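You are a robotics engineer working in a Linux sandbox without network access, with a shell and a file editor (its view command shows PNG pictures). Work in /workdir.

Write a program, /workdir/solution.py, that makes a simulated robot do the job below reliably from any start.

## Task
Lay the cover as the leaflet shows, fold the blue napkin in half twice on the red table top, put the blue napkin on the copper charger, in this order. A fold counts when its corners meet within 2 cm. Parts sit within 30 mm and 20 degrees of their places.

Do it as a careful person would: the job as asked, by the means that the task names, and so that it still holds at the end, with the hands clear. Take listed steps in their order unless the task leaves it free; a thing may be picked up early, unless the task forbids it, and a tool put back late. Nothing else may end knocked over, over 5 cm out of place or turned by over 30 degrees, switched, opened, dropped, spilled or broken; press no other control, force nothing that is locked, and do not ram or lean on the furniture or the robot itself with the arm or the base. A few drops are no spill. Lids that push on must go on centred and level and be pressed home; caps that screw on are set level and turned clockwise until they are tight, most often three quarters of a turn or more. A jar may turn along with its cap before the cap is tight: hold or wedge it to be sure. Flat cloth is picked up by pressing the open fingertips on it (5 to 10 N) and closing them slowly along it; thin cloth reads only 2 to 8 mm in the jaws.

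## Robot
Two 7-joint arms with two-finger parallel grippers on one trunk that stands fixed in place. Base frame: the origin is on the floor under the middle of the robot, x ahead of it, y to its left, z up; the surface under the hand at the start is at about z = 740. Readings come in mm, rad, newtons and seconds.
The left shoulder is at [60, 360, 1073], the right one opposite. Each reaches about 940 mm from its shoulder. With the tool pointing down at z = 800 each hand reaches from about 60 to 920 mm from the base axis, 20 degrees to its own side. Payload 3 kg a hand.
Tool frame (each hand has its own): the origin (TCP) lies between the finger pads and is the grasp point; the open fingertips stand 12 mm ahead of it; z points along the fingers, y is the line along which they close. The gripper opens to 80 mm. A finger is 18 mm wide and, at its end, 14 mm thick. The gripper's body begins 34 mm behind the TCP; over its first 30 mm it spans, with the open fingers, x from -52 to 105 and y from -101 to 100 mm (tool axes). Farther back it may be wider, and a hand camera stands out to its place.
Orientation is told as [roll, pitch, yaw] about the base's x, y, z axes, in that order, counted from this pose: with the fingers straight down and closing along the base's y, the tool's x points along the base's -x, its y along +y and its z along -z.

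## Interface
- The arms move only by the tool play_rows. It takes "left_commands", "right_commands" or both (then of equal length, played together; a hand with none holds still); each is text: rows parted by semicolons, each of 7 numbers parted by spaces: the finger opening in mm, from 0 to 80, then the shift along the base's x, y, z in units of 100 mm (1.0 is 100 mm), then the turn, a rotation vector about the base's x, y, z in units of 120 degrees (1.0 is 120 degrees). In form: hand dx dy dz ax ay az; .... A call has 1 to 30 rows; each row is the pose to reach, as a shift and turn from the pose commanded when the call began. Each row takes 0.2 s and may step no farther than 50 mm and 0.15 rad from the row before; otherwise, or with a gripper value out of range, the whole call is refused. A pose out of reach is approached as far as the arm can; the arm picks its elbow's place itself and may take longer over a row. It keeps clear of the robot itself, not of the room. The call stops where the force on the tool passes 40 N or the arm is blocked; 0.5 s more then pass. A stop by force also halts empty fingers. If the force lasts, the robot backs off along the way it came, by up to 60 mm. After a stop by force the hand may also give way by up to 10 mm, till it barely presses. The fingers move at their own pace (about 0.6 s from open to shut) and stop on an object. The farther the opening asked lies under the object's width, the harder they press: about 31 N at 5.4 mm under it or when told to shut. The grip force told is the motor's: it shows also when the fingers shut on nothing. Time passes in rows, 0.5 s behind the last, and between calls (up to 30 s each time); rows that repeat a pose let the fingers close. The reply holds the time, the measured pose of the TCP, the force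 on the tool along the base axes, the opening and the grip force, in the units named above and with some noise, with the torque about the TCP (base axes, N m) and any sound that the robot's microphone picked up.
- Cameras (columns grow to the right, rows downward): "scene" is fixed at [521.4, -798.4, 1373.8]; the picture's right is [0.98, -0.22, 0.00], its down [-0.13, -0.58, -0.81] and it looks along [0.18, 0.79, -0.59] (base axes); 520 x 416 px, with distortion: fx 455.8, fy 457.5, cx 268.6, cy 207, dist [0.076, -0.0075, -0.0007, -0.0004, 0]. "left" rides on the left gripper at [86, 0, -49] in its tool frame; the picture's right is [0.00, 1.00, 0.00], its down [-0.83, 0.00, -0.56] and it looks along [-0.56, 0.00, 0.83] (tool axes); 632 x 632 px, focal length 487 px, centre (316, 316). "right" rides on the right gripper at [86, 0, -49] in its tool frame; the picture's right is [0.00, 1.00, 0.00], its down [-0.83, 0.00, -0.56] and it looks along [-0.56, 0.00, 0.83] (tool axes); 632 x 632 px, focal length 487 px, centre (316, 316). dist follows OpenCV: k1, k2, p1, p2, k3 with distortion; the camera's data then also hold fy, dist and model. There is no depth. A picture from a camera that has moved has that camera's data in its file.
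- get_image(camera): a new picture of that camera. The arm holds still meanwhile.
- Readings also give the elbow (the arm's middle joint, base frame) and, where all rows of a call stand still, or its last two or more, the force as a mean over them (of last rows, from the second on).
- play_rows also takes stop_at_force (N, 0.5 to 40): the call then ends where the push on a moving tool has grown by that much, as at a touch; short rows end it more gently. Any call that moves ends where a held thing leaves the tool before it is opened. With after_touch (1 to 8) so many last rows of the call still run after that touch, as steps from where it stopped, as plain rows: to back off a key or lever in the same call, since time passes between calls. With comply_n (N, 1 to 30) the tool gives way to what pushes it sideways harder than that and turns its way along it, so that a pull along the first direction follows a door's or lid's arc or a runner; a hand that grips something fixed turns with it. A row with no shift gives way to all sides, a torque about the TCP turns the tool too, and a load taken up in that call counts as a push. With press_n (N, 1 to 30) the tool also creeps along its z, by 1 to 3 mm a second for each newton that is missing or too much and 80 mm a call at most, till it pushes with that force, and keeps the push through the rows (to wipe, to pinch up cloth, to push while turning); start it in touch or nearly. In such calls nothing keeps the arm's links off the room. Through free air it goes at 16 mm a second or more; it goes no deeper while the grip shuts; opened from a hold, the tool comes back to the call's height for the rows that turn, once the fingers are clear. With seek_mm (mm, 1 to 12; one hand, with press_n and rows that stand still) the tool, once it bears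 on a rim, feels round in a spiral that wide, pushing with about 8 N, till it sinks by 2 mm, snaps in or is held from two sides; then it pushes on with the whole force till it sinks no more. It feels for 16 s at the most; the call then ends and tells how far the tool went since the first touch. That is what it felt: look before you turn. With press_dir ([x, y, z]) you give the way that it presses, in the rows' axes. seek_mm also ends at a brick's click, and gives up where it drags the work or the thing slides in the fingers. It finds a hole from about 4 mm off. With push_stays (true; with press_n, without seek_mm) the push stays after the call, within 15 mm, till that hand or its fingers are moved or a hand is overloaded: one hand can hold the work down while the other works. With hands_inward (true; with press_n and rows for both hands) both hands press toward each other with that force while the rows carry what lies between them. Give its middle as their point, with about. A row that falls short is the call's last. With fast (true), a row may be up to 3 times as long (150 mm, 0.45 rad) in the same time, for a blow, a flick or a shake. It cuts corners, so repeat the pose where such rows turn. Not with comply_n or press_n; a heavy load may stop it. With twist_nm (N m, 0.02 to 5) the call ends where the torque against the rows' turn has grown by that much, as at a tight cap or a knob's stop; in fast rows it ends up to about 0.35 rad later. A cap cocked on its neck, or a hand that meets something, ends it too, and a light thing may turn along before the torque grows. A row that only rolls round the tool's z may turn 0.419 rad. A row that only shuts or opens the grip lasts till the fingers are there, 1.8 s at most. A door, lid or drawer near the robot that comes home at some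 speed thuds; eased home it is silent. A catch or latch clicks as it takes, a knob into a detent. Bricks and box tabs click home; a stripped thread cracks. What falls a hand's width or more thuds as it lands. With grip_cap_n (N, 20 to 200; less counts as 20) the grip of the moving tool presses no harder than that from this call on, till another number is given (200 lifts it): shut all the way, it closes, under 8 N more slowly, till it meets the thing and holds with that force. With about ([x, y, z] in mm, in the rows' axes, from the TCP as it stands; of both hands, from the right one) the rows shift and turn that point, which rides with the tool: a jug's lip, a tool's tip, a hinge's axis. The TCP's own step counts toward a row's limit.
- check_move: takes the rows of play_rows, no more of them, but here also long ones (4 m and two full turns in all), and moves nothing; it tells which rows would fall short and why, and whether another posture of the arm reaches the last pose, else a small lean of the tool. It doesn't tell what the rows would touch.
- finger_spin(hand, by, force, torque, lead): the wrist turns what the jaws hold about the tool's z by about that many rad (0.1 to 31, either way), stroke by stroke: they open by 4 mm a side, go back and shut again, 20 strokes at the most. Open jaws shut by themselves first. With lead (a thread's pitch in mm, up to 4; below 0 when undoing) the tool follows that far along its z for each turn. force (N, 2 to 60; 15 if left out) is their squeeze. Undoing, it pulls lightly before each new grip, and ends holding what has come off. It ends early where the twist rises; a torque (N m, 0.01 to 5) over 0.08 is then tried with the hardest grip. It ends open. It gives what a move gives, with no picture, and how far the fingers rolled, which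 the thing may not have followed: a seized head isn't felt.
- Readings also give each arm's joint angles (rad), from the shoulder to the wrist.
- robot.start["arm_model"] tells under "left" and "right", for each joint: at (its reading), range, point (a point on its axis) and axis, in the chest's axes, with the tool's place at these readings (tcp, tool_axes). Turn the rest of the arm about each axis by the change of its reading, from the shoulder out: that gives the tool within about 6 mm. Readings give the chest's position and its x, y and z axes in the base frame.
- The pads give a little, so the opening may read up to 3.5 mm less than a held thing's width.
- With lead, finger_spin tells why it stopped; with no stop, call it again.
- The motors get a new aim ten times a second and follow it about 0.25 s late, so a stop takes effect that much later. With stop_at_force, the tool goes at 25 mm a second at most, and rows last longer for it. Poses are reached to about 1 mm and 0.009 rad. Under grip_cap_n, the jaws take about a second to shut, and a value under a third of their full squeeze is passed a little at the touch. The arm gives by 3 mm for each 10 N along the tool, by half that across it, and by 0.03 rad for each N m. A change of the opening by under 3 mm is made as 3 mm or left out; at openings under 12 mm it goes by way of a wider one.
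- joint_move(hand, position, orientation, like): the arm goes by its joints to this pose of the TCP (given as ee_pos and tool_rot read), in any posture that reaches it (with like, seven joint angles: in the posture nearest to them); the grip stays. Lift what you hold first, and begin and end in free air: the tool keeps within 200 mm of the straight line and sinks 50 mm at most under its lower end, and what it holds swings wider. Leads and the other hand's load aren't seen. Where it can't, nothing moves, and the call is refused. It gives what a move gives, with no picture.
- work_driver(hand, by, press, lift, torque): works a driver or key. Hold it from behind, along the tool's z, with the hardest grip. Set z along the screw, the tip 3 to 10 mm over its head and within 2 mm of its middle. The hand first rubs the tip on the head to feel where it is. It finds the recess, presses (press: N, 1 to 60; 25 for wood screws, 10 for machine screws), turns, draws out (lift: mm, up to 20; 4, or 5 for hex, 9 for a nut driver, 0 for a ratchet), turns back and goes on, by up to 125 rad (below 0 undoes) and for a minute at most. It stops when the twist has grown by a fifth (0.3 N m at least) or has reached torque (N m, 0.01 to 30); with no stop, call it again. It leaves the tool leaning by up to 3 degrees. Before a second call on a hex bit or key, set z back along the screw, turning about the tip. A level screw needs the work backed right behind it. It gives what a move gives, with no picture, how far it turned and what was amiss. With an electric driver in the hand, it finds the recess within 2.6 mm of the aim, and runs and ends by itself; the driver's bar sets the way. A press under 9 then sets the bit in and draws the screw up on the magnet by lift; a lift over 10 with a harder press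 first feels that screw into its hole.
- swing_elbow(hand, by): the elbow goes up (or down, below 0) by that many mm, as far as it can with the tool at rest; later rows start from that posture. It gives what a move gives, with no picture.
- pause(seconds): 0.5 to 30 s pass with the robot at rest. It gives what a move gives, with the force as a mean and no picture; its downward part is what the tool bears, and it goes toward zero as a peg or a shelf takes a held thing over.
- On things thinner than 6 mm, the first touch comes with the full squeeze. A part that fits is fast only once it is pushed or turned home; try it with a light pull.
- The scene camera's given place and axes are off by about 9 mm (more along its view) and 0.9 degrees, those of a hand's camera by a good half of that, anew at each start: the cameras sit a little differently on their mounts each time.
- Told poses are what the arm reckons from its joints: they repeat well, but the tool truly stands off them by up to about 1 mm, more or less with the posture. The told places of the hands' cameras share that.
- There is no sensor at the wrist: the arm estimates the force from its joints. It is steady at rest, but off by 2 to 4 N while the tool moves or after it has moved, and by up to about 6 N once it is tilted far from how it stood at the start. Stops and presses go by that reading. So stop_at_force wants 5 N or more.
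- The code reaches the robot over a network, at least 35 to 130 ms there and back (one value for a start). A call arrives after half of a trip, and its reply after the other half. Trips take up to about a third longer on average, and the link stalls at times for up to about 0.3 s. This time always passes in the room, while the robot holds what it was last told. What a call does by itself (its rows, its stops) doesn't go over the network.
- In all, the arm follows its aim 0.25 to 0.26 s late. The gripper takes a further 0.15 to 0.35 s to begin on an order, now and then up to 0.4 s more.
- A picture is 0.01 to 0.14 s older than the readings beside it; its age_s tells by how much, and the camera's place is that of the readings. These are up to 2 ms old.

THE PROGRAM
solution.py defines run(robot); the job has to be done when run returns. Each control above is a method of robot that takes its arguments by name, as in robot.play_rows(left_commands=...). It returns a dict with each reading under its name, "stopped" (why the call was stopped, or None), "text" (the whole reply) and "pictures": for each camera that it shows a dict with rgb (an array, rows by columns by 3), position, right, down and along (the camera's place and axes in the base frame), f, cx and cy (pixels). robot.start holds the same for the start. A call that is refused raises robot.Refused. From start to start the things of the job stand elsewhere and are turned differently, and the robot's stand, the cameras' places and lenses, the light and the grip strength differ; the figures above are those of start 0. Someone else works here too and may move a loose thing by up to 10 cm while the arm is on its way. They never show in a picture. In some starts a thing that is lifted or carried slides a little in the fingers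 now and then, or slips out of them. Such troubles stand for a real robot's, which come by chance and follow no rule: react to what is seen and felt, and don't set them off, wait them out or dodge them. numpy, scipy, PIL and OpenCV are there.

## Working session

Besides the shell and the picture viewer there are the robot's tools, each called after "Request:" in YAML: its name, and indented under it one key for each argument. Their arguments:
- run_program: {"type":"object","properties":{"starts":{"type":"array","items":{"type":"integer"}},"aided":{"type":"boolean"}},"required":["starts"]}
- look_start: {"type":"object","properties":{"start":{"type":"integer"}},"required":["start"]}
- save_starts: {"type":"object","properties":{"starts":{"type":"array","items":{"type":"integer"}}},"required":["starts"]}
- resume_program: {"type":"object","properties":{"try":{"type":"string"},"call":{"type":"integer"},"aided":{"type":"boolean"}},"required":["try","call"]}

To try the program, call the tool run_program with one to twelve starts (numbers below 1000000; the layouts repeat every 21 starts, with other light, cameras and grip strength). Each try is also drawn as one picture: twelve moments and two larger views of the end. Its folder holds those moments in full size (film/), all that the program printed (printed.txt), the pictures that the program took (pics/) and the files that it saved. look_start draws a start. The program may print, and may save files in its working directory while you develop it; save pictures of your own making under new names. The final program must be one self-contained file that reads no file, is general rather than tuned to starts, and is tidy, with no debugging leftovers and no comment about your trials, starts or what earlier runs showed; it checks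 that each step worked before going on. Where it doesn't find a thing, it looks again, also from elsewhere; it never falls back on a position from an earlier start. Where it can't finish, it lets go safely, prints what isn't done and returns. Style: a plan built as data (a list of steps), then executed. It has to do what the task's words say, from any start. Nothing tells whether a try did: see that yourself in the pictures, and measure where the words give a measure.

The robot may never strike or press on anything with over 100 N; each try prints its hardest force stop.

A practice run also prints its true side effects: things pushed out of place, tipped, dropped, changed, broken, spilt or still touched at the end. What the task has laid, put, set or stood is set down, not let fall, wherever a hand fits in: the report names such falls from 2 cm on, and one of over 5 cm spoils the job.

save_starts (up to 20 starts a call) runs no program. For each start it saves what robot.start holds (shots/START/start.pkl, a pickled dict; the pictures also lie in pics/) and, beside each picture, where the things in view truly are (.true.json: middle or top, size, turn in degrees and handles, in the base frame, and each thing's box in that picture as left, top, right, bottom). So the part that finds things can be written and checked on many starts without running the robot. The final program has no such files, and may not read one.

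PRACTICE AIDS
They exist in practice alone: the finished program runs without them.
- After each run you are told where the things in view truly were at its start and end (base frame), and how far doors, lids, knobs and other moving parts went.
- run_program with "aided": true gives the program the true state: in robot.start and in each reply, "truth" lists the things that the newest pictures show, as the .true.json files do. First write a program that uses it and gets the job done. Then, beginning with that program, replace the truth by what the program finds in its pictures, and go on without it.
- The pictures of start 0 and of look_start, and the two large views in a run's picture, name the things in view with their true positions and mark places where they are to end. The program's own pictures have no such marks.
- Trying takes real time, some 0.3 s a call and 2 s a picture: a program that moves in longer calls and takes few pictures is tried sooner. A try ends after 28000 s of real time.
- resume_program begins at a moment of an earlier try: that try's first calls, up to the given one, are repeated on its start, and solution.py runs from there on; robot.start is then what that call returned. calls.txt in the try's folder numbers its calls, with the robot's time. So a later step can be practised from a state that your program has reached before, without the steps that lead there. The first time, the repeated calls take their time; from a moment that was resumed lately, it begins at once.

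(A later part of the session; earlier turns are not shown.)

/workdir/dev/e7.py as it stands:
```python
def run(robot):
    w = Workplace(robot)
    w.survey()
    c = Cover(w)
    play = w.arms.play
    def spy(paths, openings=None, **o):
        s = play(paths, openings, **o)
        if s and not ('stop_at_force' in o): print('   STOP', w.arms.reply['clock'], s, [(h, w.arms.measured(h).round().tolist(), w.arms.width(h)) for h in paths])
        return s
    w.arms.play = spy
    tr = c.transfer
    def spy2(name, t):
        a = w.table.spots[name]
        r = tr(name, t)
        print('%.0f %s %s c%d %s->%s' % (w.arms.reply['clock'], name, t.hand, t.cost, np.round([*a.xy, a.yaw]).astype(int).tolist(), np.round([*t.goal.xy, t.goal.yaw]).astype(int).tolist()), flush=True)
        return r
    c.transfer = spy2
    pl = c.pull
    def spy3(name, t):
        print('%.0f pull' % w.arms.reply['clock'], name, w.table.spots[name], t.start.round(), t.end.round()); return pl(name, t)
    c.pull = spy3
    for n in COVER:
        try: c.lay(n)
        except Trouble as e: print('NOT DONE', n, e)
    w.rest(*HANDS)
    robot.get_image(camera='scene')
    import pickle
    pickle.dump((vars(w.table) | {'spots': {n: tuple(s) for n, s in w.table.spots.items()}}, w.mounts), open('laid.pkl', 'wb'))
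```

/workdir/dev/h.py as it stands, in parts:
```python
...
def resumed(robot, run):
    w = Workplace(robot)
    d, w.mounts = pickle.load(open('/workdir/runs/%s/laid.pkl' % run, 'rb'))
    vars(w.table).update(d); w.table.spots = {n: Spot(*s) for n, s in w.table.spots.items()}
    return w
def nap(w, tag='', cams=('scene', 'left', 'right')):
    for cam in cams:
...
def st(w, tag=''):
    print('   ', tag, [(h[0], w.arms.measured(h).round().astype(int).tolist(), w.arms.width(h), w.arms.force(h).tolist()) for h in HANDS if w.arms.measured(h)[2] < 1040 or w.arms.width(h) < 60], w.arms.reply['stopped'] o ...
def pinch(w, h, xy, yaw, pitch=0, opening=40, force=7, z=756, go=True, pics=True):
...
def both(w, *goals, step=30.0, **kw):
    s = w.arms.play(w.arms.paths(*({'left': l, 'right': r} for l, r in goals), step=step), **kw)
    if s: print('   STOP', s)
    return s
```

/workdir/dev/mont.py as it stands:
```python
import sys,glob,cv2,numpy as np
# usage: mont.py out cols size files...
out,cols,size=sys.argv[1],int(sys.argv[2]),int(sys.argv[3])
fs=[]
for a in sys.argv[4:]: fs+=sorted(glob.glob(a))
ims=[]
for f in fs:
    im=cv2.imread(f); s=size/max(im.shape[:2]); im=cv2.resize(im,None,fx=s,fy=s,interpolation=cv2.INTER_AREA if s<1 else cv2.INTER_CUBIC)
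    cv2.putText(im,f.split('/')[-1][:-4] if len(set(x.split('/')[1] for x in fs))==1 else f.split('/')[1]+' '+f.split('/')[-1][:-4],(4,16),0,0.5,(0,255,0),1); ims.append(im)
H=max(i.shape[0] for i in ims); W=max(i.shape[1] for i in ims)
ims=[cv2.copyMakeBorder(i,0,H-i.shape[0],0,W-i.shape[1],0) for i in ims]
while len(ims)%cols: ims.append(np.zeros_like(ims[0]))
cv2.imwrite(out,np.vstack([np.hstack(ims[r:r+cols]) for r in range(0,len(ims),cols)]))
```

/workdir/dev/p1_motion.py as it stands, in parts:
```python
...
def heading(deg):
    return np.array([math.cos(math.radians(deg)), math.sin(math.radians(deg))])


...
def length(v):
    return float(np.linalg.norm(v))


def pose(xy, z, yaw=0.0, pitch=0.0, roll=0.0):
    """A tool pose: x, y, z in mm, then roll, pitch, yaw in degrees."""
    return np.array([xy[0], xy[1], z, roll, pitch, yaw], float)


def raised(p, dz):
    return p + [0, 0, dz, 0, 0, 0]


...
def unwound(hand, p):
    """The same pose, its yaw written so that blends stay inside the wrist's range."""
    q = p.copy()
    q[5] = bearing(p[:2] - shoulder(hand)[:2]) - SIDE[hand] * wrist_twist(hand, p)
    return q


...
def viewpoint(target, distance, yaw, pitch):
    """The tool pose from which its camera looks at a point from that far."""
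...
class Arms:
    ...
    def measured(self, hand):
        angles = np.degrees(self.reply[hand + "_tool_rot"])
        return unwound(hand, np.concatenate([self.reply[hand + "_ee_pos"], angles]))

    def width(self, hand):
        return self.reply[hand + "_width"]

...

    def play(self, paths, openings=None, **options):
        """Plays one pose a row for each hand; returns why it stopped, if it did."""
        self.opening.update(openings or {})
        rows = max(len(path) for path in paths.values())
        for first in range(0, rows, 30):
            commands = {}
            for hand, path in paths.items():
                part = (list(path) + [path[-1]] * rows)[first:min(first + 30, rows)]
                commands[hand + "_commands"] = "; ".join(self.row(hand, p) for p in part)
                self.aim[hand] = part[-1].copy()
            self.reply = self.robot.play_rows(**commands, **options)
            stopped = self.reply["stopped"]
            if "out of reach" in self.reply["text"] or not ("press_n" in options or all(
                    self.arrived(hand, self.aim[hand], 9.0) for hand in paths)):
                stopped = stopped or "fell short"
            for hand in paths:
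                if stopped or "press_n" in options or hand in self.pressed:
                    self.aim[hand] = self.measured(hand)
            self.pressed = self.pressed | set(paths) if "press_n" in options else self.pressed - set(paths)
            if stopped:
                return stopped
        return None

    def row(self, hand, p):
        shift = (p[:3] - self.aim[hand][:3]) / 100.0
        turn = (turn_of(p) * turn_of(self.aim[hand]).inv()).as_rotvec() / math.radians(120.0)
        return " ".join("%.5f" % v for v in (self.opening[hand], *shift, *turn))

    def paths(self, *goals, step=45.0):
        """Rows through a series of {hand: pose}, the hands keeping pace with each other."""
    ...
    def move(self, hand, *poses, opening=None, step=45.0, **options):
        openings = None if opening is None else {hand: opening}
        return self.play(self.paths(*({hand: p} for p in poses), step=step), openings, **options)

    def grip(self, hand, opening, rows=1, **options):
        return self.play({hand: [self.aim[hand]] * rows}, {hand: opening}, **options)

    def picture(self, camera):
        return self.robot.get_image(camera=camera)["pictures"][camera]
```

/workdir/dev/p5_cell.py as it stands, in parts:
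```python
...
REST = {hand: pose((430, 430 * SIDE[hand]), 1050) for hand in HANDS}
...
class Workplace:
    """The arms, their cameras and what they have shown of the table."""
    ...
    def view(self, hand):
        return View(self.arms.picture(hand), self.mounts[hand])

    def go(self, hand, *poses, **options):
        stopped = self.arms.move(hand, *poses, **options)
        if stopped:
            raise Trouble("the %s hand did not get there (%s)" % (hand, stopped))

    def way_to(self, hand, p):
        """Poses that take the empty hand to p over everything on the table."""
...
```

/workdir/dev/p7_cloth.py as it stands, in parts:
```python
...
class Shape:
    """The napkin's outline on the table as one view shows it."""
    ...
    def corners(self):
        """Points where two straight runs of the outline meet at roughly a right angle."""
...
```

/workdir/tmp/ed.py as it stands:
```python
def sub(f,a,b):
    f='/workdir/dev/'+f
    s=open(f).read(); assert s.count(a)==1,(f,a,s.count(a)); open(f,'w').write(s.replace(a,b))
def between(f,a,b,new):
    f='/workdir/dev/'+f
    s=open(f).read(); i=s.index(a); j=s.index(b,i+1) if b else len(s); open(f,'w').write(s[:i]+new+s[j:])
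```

Request:
resume_program:
  try: "runs/015_start13"
  call: 143
  aided: true

```text
start 13: the program crashed; ended at 268 s after 13 calls; force stops 0; side effects: none; picture: runs/017_start13/film.png
truly, at the start (base frame, mm): dessert fork middle [850.0, 287.0, 746.0], turned -96.0 degrees; dessert spoon middle [761.0, 247.0, 747.0], turned -101.0 degrees; blue shot glass middle [680.0, 106.0, 774.0], turned -60.0 degrees; pink favour box middle [670.0, -462.0, 761.0], turned -80.0 degrees; gold tea light middle [842.0, -21.0, 755.0], turned -86.0 degrees; blue napkin middle [588.0, 220.0, 758.0], its own corners [[619.0, 304.0, 742.0], [673.0, 174.0, 741.0], [638.0, 104.0, 741.0], [505.0, 228.0, 741.0]], 29% lying open; red table top top [810.0, 0.0, 740.0], turned -90.0 degrees; cover charger top [650.0, -170.0, 745.0], turned -90.0 degrees; copper charger middle [650.0, -170.0, 747.0], turned -90.0 degrees
truly, at the end (base frame, mm): dessert fork middle [630.0, 12.0, 746.0], turned -2.0 degrees; dessert spoon middle [625.0, -359.0, 747.0], turned 0.0 degrees; blue shot glass middle [796.0, -312.0, 774.0], turned -151.0 degrees; pink favour box middle [809.0, -44.0, 761.0], turned -91.0 degrees; gold tea light middle [843.0, -173.0, 755.0], turned -86.0 degrees; blue napkin middle [589.0, 218.0, 756.0], its own corners [[620.0, 303.0, 742.0], [675.0, 165.0, 741.0], [638.0, 103.0, 741.0], [505.0, 228.0, 741.0]], 29% lying open; red table top top [810.0, 0.0, 740.0], turned -90.0 degrees; cover charger top [650.0, -170.0, 745.0], turned -90.0 degrees; copper charger middle [650.0, -170.0, 747.0], turned -90.0 degrees; leaflet middle [996.0, 26.0, 873.0], turned -86.0 degrees
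243 start [[619, 304, 742], [673, 174, 741], [638, 104, 741], [505, 228, 741]] open 0.29 top 796.0 sides [137, 140, 78, 181] diag [200, 176]
    pinched [('l', [652, 180, 754, 0, 0, -192], 0.9, [0.6, 1.3, 6.1])] 
     [('l', [730, 329, 810, 0, 0, -160], 0.7, [-0.1, -0.2, 0.1])] 
261 B out [[620, 303, 742], [675, 165, 741], [638, 103, 741], [505, 228, 741]] open 0.29 top 793.0 sides [137, 148, 72, 182] diag [200, 181]
[Corner(xy=array([541.1, 104.2]), inward=47.64649204688417, angle=97.42504120546252, legs=[16, 55], shading=0.17867550253868103), Corner(xy=array([636.8, 105.5]), inward=139.497010708767, angle=84.40256444603443, legs=[40, 75], shading=0.016428878530859947), Corner(xy=array([673.6, 166.7]), inward=162.16769066525174, angle=69.73370861667956, legs=[40, 40], shading=0.14518089592456818)]
Traceback (most recent call last):
  File "solution.py", line 1231, in run
    pinch(w, 'right', q.xy + 22 * heading(q.inward), q.inward, opening=30)
    ~~~~~^^^^^^^^^^^^^^^^^^^^^^^^^^^^^^^^^^^^^^^^^^^^^^^^^^^^^^^^^^^^^^^^^
  File "solution.py", line 1206, in pinch
    if go: w.go(h, *w.way_to(h, raised(p, 45)), opening=opening)
           ~~~~^^^^^^^^^^^^^^^^^^^^^^^^^^^^^^^^^^^^^^^^^^^^^^^^^
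  File "solution.py", line 868, in go
    raise Trouble("the %s hand did not get there (%s)" % (hand, stopped))
<run_path>.Trouble: the right hand did not get there (fell short)
```

```bash
cd /workdir; python3 dev/mont.py tmp/a.png 4 390 'runs/017_start13/pics/*.png'
```

```text
(no output)
```

View /workdir/tmp/a.png

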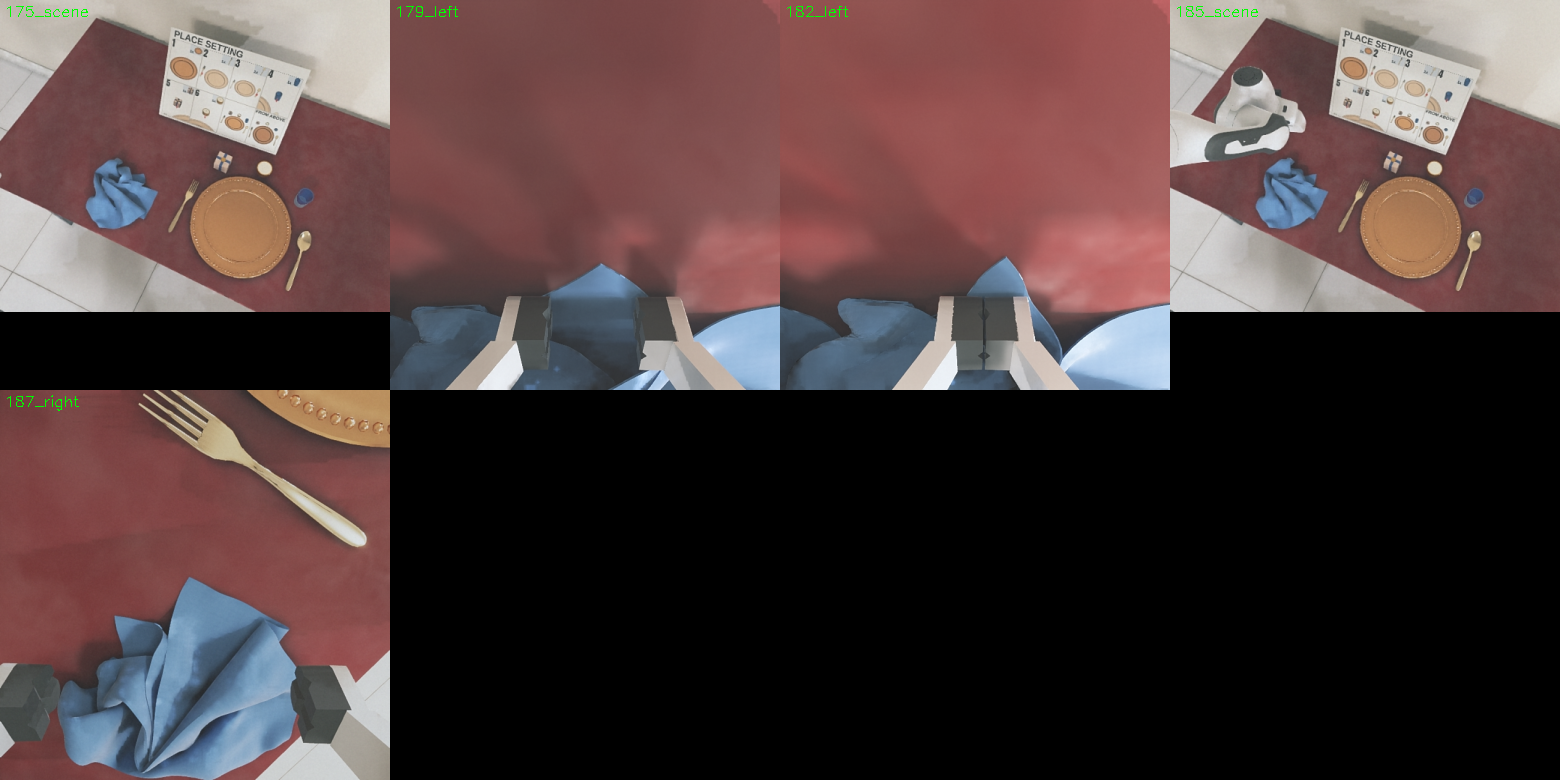

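```bash
cd /workdir && stat -c '%y %n' runs/014_start*/printed.txt runs/014_start*/pics/000_left.png | cut -c12-19,36-; python3 - <<'E'
exec(open('tmp/ed.py').read())
sub('h.py','''    return w
def nap''','''    play = w.arms.play
    def spy(paths, openings=None, **o):
        s = play(paths, openings, **o)
        if s and 'stop_at_force' not in o:
            print('   STOP', s, [l for l in w.arms.reply['text'].split('\\n') if 'reach' in l or 'clear' in l or 'short' in l], {h: (w.arms.measured(h).round().tolist(), p[-1].round().tolist()) for h, p in paths.items()})
        return s
    w.arms.play = spy
    return w
def cs_of(w, h, xy, yaw, dist=230, pitch=10):
    w.go(h, *w.way_to(h, viewpoint([*xy[:2], 742], dist, yaw, pitch)), opening=80)
    cs = Shape(w.view(h)).corners()
    print('    corners', [(q.xy.round().astype(int).tolist(), int(q.inward), int(q.angle), q.legs, round(q.shading, 2)) for q in cs])
    return cs
def nap''')
E
cat > dev/e10.py <<'E'


def run(robot):
    w = resumed(robot, '015_start13'); g = w.arms
    A = np.array([638., 104])
    pinch(w, 'right', A + 22 * heading(137), 137, opening=36, pics=False)
    g.move('right', pose((615, 110), 790, 137), pose((500, 80), 830, 120), step=25)
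    st(w); c = nap(w, 'A out')
    q = min(cs_of(w, 'left', c[1], 185), key=lambda q: length(q.xy - c[1][:2]))
    pinch(w, 'left', q.xy + 22 * heading(q.inward), q.inward, opening=36)
    g.move('left', raised(g.aim['left'], 30)); st(w)
    c = nap(w, 'B pinched')
    if c[1][2] < 760: return
    both(w, (pose((660, 290), 880, 225), pose((540, 80), 880, 135)), (pose((600, 365), 1090, 225), pose((600, 95), 1090, 135)))
    st(w); nap(w, 'up')
E
./mk.sh p1_motion.py p2_view.py p3_parts.py p4_table.py p5_cell.py p6_cover.py p7_cloth.py h.py e10.py
```

```text
01:37:37 runs/014_start11/printed.txt
01:36:35 runs/014_start13/printed.txt
01:37:11 runs/014_start15/printed.txt
01:39:09 runs/014_start3/printed.txt
00:00:00 runs/014_start11/pics/000_left.png
00:00:00 runs/014_start13/pics/000_left.png
00:00:00 runs/014_start15/pics/000_left.png
00:00:00 runs/014_start3/pics/000_left.png
1243 ../solution.py
```

Request:
resume_program:
  try: "runs/015_start13"
  call: 143
  aided: true

```text
start 13: the program ran to its end; ended at 269 s after 16 calls; force stops 0; side effects: cover napkin is still touched; picture: runs/018_start13/film.png
truly, at the start (base frame, mm): dessert fork middle [850.0, 287.0, 746.0], turned -96.0 degrees; dessert spoon middle [761.0, 247.0, 747.0], turned -101.0 degrees; blue shot glass middle [680.0, 106.0, 774.0], turned -60.0 degrees; pink favour box middle [670.0, -462.0, 761.0], turned -80.0 degrees; gold tea light middle [842.0, -21.0, 755.0], turned -86.0 degrees; blue napkin middle [588.0, 220.0, 758.0], its own corners [[619.0, 304.0, 742.0], [673.0, 174.0, 741.0], [638.0, 104.0, 741.0], [505.0, 228.0, 741.0]], 29% lying open; red table top top [810.0, 0.0, 740.0], turned -90.0 degrees; cover charger top [650.0, -170.0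, 745.0], turned -90.0 degrees; copper charger middle [650.0, -170.0, 747.0], turned -90.0 degrees
truly, at the end (base frame, mm): dessert fork middle [630.0, 12.0, 746.0], turned -2.0 degrees; dessert spoon middle [625.0, -359.0, 747.0], turned 0.0 degrees; blue shot glass middle [796.0, -312.0, 774.0], turned -151.0 degrees; pink favour box middle [809.0, -44.0, 761.0], turned -91.0 degrees; gold tea light middle [843.0, -173.0, 755.0], turned -86.0 degrees; blue napkin middle [564.0, 199.0, 761.0], its own corners [[627.0, 302.0, 742.0], [684.0, 177.0, 741.0], [510.0, 63.0, 825.0], [503.0, 225.0, 741.0]], 32% lying open; red table top top [810.0, 0.0, 740.0], turned -90.0 degrees; cover charger top [650.0, -170.0, 745.0], turned -90.0 degrees; copper charger middle [650.0, -170.0, 747.0], turned -90.0 degrees; leaflet middle [996.0, 26.0, 873.0], turned -86.0 degrees
    pinched [('r', [622, 119, 753, 0, 0, 137], 1.8, [1.5, 1.9, 6.0])] 
     [('r', [499, 79, 826, 0, 0, 120], 1.8, [1.8, 1.6, -0.5])] 
254 A out [[620, 305, 741], [679, 182, 741], [510, 63, 825], [503, 225, 741]] open 0.31 top 825.0 sides [141, 136, 223, 182] diag [278, 181]
    corners [([675, 180], 178, 95, [30, 40], 0.13), ([669, 237], -156, 58, [16, 22], 0.07), ([675, 249], 126, 91, [16, 16], 0.1), ([618, 305], -66, 82, [16, 55], 0.12)]
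    pinched [('l', [653, 182, 754, 0, 0, -181], 1.4, [0.1, 1.0, 7.6]), ('r', [499, 80, 827, 0, 0, 120], 1.8, [2.1, 1.5, 2.1])] 
     [('l', [652, 182, 781, 0, 0, -181], 1.4, [0.5, 0.9, -0.6]), ('r', [499, 80, 826, 0, 0, 120], 1.8, [2.1, 0.8, 1.7])] 
269 B pinched [[627, 302, 742], [684, 177, 741], [510, 63, 825], [503, 225, 741]] open 0.32 top 825.0 sides [145, 137, 224, 182] diag [278, 187]
```

```bash
cd /workdir; python3 dev/mont.py tmp/a.png 3 480 'runs/018_start13/pics/*.png'
```

```text
(no output)
```

View /workdir/tmp/a.png

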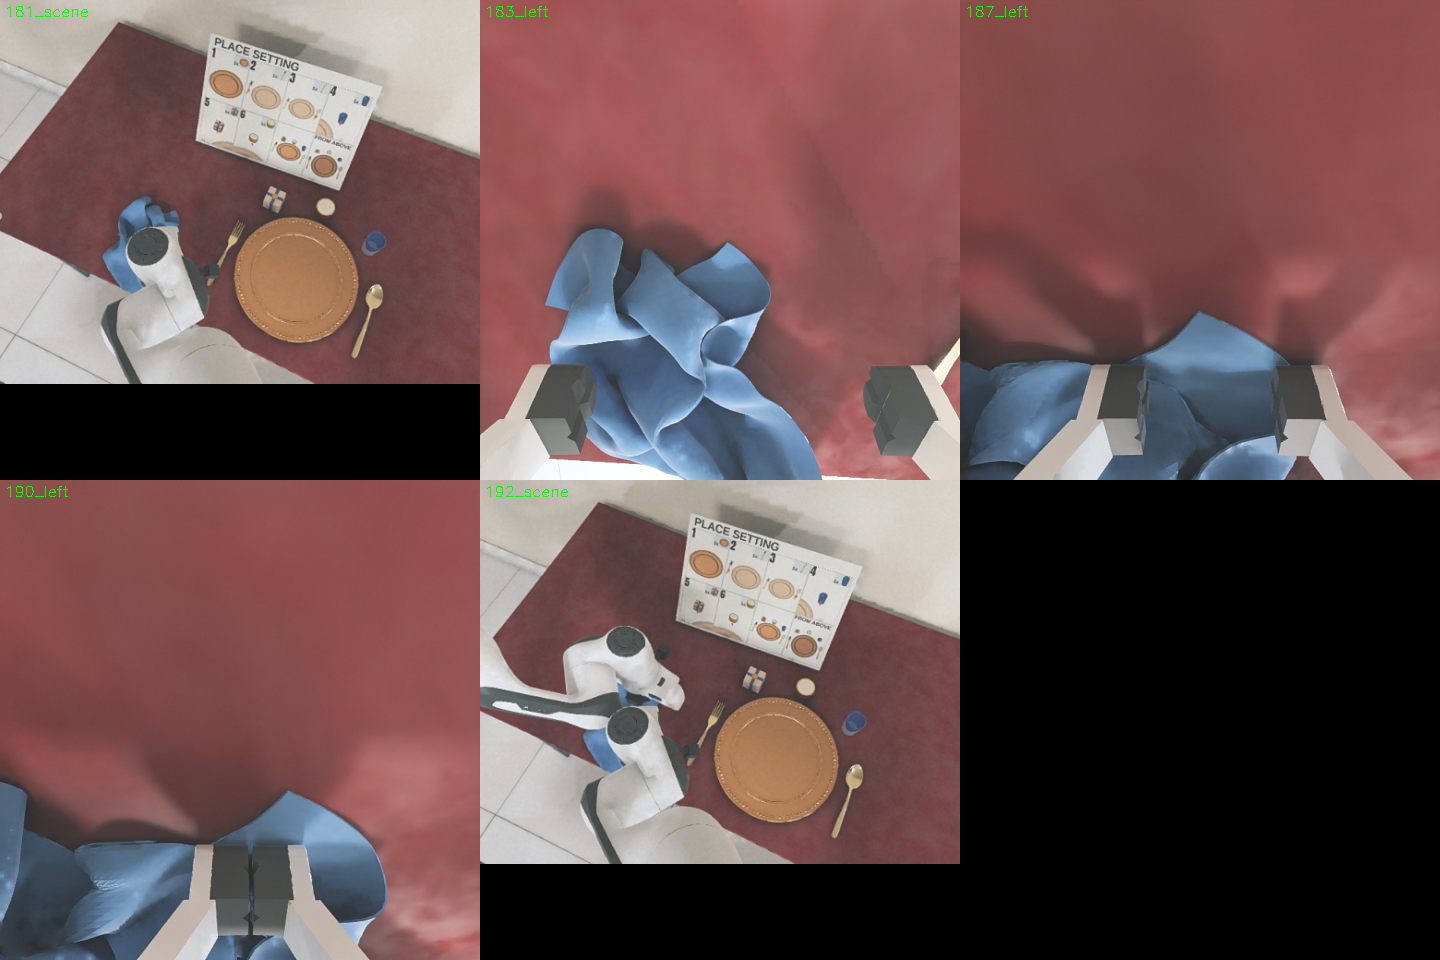

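```bash
cd /workdir && cat >> dev/h.py <<'E'
def drag(w, h, xy, yaw, *to, force=6, step=15, opening=0):
    g = w.arms
    p = unwound(h, pose(xy, 756, yaw))
    w.go(h, *w.way_to(h, raised(p, 45)), opening=opening)
    g.move(h, p, step=25)
    g.grip(h, opening, rows=3, press_n=force)
    g.move(h, *[pose(t[:2], g.aim[h][2], t[2] if len(t) > 2 else yaw) for t in to], step=step, press_n=force)
    st(w, 'dragged')
    g.move(h, raised(g.aim[h], 40))
E
cat > dev/e10.py <<'E'


def run(robot):
    w = resumed(robot, '015_start13'); g = w.arms
    B = np.array([673., 174])
    drag(w, 'left', B + 13 * heading(172), 172, (730, 170), (765, 215, 200))
    c = nap(w, 'B dragged')
    cs = cs_of(w, 'left', [680, 180], 185, 330, 25)
    q = min(cs, key=lambda q: length(q.xy - c[1][:2]))
    pinch(w, 'left', q.xy + 22 * heading(q.inward), q.inward, opening=36)
    g.move('left', raised(g.aim['left'], 30), pose((770, 290), 800, 210)); st(w)
    c = nap(w, 'B pinched')
    if c[1][2] < 760: return
    q = min(cs_of(w, 'right', c[2], 120), key=lambda q: length(q.xy - c[2][:2]))
    pinch(w, 'right', q.xy + 22 * heading(q.inward), q.inward, opening=36)
    both(w, (pose((720, 330), 880, 225), pose((640, 100), 860, 135)), (pose((600, 365), 1090, 225), pose((600, 95), 1090, 135)))
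    st(w); nap(w, 'up')
E
./mk.sh p1_motion.py p2_view.py p3_parts.py p4_table.py p5_cell.py p6_cover.py p7_cloth.py h.py e10.py
```

```text
1254 ../solution.py
```

Request:
resume_program:
  try: "runs/015_start13"
  call: 143
  aided: true

```text
start 13: the program ran to its end; ended at 270 s after 16 calls; force stops 0; side effects: none; picture: runs/019_start13/film.png
truly, at the start (base frame, mm): dessert fork middle [850.0, 287.0, 746.0], turned -96.0 degrees; dessert spoon middle [761.0, 247.0, 747.0], turned -101.0 degrees; blue shot glass middle [680.0, 106.0, 774.0], turned -60.0 degrees; pink favour box middle [670.0, -462.0, 761.0], turned -80.0 degrees; gold tea light middle [842.0, -21.0, 755.0], turned -86.0 degrees; blue napkin middle [588.0, 220.0, 758.0], its own corners [[619.0, 304.0, 742.0], [673.0, 174.0, 741.0], [638.0, 104.0, 741.0], [505.0, 228.0, 741.0]], 29% lying open; red table top top [810.0, 0.0, 740.0], turned -90.0 degrees; cover charger top [650.0, -170.0, 745.0], turned -90.0 degrees; copper charger middle [650.0, -170.0, 747.0], turned -90.0 degrees
truly, at the end (base frame, mm): dessert fork middle [630.0, 12.0, 746.0], turned -2.0 degrees; dessert spoon middle [625.0, -359.0, 747.0], turned 0.0 degrees; blue shot glass middle [796.0, -312.0, 774.0], turned -151.0 degrees; pink favour box middle [809.0, -44.0, 761.0], turned -91.0 degrees; gold tea light middle [843.0, -173.0, 755.0], turned -86.0 degrees; blue napkin middle [615.0, 216.0, 755.0], its own corners [[616.0, 305.0, 742.0], [782.0, 210.0, 741.0], [631.0, 73.0, 741.0], [505.0, 228.0, 741.0]], 39% lying open; red table top top [810.0, 0.0, 740.0], turned -90.0 degrees; cover charger top [650.0, -170.0, 745.0], turned -90.0 degrees; leaflet middle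 [996.0, 26.0, 873.0], turned -86.0 degrees
    dragged [('l', [765, 214, 753, 0, 0, -160], 0.0, [-1.2, -2.1, 8.0])] 
255 B dragged [[616, 305, 742], [778, 218, 741], [631, 73, 741], [505, 228, 741]] open 0.39 top 796.0 sides [135, 183, 206, 199] diag [232, 273]
    corners [([539, 96], 40, 108, [16, 75], 0.11), ([630, 74], 124, 84, [75, 75], 0.01), ([774, 218], -161, 97, [22, 75], 0.03)]
    pinched [('l', [754, 211, 753, 0, 0, -162], 0.0, [0.5, -1.1, 7.0])] 
     [('l', [768, 290, 796, 0, 0, -150], 0.0, [0.5, -0.5, -0.1])] 
270 B pinched [[616, 305, 742], [782, 210, 741], [631, 73, 741], [505, 228, 741]] open 0.39 top 796.0 sides [135, 191, 203, 199] diag [232, 277]
```

```bash
cd /workdir; python3 dev/mont.py tmp/a.png 5 312 'runs/019_start13/pics/*.png'
```

```text
(no output)
```

View /workdir/tmp/a.png

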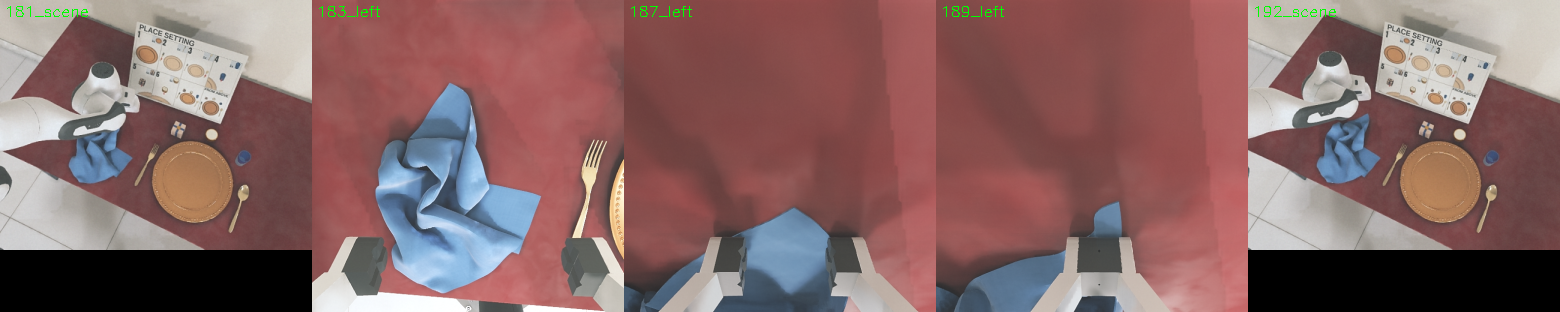

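```bash
cd /workdir && grep -n "" runs/019_start13/calls.txt | tail -18 | head -9; cat > dev/e10.py <<'E'


def run(robot):
    w = resumed(robot, '015_start13'); g = w.arms
    g.pressed = set()
    pinch(w, 'left', np.array([776, 218]) + 34 * heading(-165), -165, opening=28)
    g.move('left', raised(g.aim['left'], 30), pose((760, 300), 800, 210)); st(w)
    c = nap(w, 'B pinched')
    if c[1][2] < 760: return
    q = min(cs_of(w, 'right', c[2], 120), key=lambda q: length(q.xy - c[2][:2]))
    pinch(w, 'right', q.xy + 32 * heading(q.inward), q.inward, opening=28)
    both(w, (pose((720, 330), 880, 225), pose((640, 110), 860, 135)), (pose((500, 360), 1070, 225), pose((500, 110), 1070, 135)))
    st(w); nap(w, 'up')
    both(w, (pose((500, 365), 1070, 225), pose((500, 105), 1070, 135)))
    st(w); nap(w, 'up')
E
./mk.sh p1_motion.py p2_view.py p3_parts.py p4_table.py p5_cell.py p6_cover.py p7_cloth.py h.py e10.py
```

```text
142:142 240.1 s get_image
143:143 243.1 s play_rows
144:144 250.0 s play_rows
145:145 251.0 s play_rows
146:146 252.1 s play_rows
147:147 254.5 s play_rows
148:148 255.2 s play_rows
149:149 255.2 s get_image
150:150 257.6 s play_rows
1252 ../solution.py
```

```bash
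cd /workdir && python3 - <<'E'
exec(open('tmp/ed.py').read())
sub('e10.py','''    g.pressed = set()
''','''    drag(w, 'left', np.array([673., 174]) + 13 * heading(172), 172, (730, 170), (765, 215, 200))
''')
sub('e10.py','''-165, opening=28)''','''-165, opening=28, go=False)''')
sub('e10.py','''    pinch(w, 'left', np''','''    g.move('left', pose(np.array([776, 218]) + 34 * heading(-165), 795, -165), opening=28)
    pinch(w, 'left', np''')
E
./mk.sh p1_motion.py p2_view.py p3_parts.py p4_table.py p5_cell.py p6_cover.py p7_cloth.py h.py e10.py
```

```text
1253 ../solution.py
```

Request:
resume_program:
  try: "runs/015_start13"
  call: 143
  aided: true

```text
start 13: the program ran to its end; ended at 266 s after 13 calls; force stops 0; side effects: none; picture: runs/020_start13/film.png
truly, at the start (base frame, mm): dessert fork middle [850.0, 287.0, 746.0], turned -96.0 degrees; dessert spoon middle [761.0, 247.0, 747.0], turned -101.0 degrees; blue shot glass middle [680.0, 106.0, 774.0], turned -60.0 degrees; pink favour box middle [670.0, -462.0, 761.0], turned -80.0 degrees; gold tea light middle [842.0, -21.0, 755.0], turned -86.0 degrees; blue napkin middle [588.0, 220.0, 758.0], its own corners [[619.0, 304.0, 742.0], [673.0, 174.0, 741.0], [638.0, 104.0, 741.0], [505.0, 228.0, 741.0]], 29% lying open; red table top top [810.0, 0.0, 740.0], turned -90.0 degrees; cover charger top [650.0, -170.0, 745.0], turned -90.0 degrees; copper charger middle [650.0, -170.0, 747.0], turned -90.0 degrees
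truly, at the end (base frame, mm): dessert fork middle [630.0, 12.0, 746.0], turned -2.0 degrees; dessert spoon middle [625.0, -359.0, 747.0], turned 0.0 degrees; blue shot glass middle [796.0, -312.0, 774.0], turned -151.0 degrees; pink favour box middle [809.0, -44.0, 761.0], turned -91.0 degrees; gold tea light middle [843.0, -173.0, 755.0], turned -86.0 degrees; blue napkin middle [615.0, 216.0, 755.0], its own corners [[616.0, 306.0, 742.0], [775.0, 217.0, 745.0], [629.0, 68.0, 741.0], [505.0, 228.0, 741.0]], 39% lying open; red table top top [810.0, 0.0, 740.0], turned -90.0 degrees; cover charger top [650.0, -170.0, 745.0], turned -90.0 degrees; leaflet middle [996.0, 26.0, 873.0], turned -86.0 degrees
    dragged [('l', [765, 214, 753, 0, 0, -160], 0.0, [-1.1, -2.6, 7.6])] 
    pinched [('l', [745, 209, 753, 0, 0, -165], 0.0, [-1.5, 1.4, 6.9])] 
     [('l', [758, 300, 796, 0, -1, -150], 0.0, [0.6, -1.3, 0.4])] 
266 B pinched [[616, 306, 742], [775, 217, 745], [629, 68, 741], [505, 228, 741]] open 0.39 top 796.0 sides [135, 182, 208, 202] diag [238, 270]
```

```bash
cd /workdir; python3 dev/mont.py tmp/a.png 4 390 'runs/020_start13/pics/*.png'
```

```text
(no output)
```

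View /workdir/tmp/a.png

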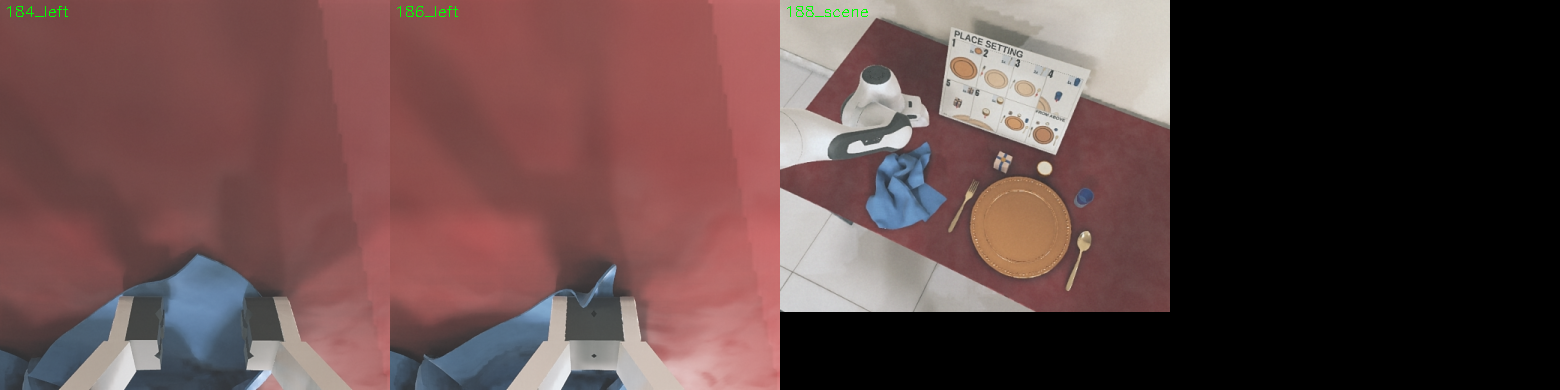

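```bash
cd /workdir && python3 - <<'E'
exec(open('tmp/ed.py').read())
between('p1_motion.py','    def play(','            self.reply = self.robot.play_rows(','''    def play(self, paths, openings=None, **options):
        """Plays one pose a row for each hand, with one opening or one a row; returns why it stopped, if it did."""
        rows = max(len(path) for path in paths.values())
        openings = {hand: np.broadcast_to((openings or {}).get(hand, self.opening[hand]), rows) for hand in paths}
        for first in range(0, rows, 30):
            commands = {}
            for hand, path in paths.items():
                part = list(zip(openings[hand], list(path) + [path[-1]] * rows))[first:first + 30]
                commands[hand + "_commands"] = "; ".join(self.row(hand, *row) for row in part)
                self.opening[hand], self.aim[hand] = part[-1][0], part[-1][1].copy()
''')
sub('p1_motion.py','def row(self, hand, p):','def row(self, hand, opening, p):')
sub('p1_motion.py','(self.opening[hand], *shift','(opening, *shift')
E
cat > dev/e11.py <<'E'


import os
def run(robot):
    n = int(os.getcwd().split('start')[-1])
    V = {0: (40, 22, 20, 7, 0), 1: (40, 22, 4, 7, 0), 2: (40, 35, 4, 7, 0), 4: (30, 28, 4, 7, 0), 5: (52, 42, 4, 7, 0), 6: (40, 30, 4, 11, 0),
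         8: (36, 38, 4, 7, 90), 9: (40, 30, 4, 4, 0)}[n]
    opening, depth, pace, force, axis = V
    w = Workplace(robot); g = w.arms; h = 'right'
    g.move('left', REST['left'])
    A, inward = np.array([638., 104]), 135
    rng = np.random.default_rng(n); out = []
    def own():
        for t in robot.get_image(camera=h)['truth']:
            if t['name'] == 'blue napkin': return np.array(t['own_corners'][2])
    for k in range(5):
        p = unwound(h, pose(A + depth * heading(inward) + (0, 3, -3, 1.5, -1.5)[k] * heading(inward + 90), 757, inward - axis))
        g.move(h, raised(p, 50), opening=opening); g.move(h, p, step=25)
        g.grip(h, opening, rows=4, press_n=force)
        os_ = [*np.arange(opening - pace, 10, -pace), 0]
        g.play({h: [g.aim[h]] * len(os_)}, {h: os_}, press_n=force)
        w0 = g.width(h)
        if k < 2: g.picture(h)
        g.move(h, raised(g.aim[h], 45)); c = own()
        out.append((w0, g.width(h), (c - g.measured(h)[:3]).round().tolist()))
        g.move(h, raised(p, 2), step=15); g.grip(h, 50); g.move(h, raised(p, 50), opening=0); c = own()
        q = unwound(h, pose(c[:2] + 11 * heading(inward), 757, inward))
        g.move(h, raised(q, 40), q, step=25); g.grip(h, 0, rows=3, press_n=6)
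        g.move(h, pose(A + (8 - 3 * k) * heading(inward), g.aim[h][2], inward), step=8, press_n=6)
        g.move(h, raised(g.aim[h], 50)); A = own()[:2]
    print(V, out)
E
./mk.sh p1_motion.py p2_view.py p3_parts.py p4_table.py p5_cell.py p6_cover.py p7_cloth.py h.py e11.py
```

```text
1268 ../solution.py
```

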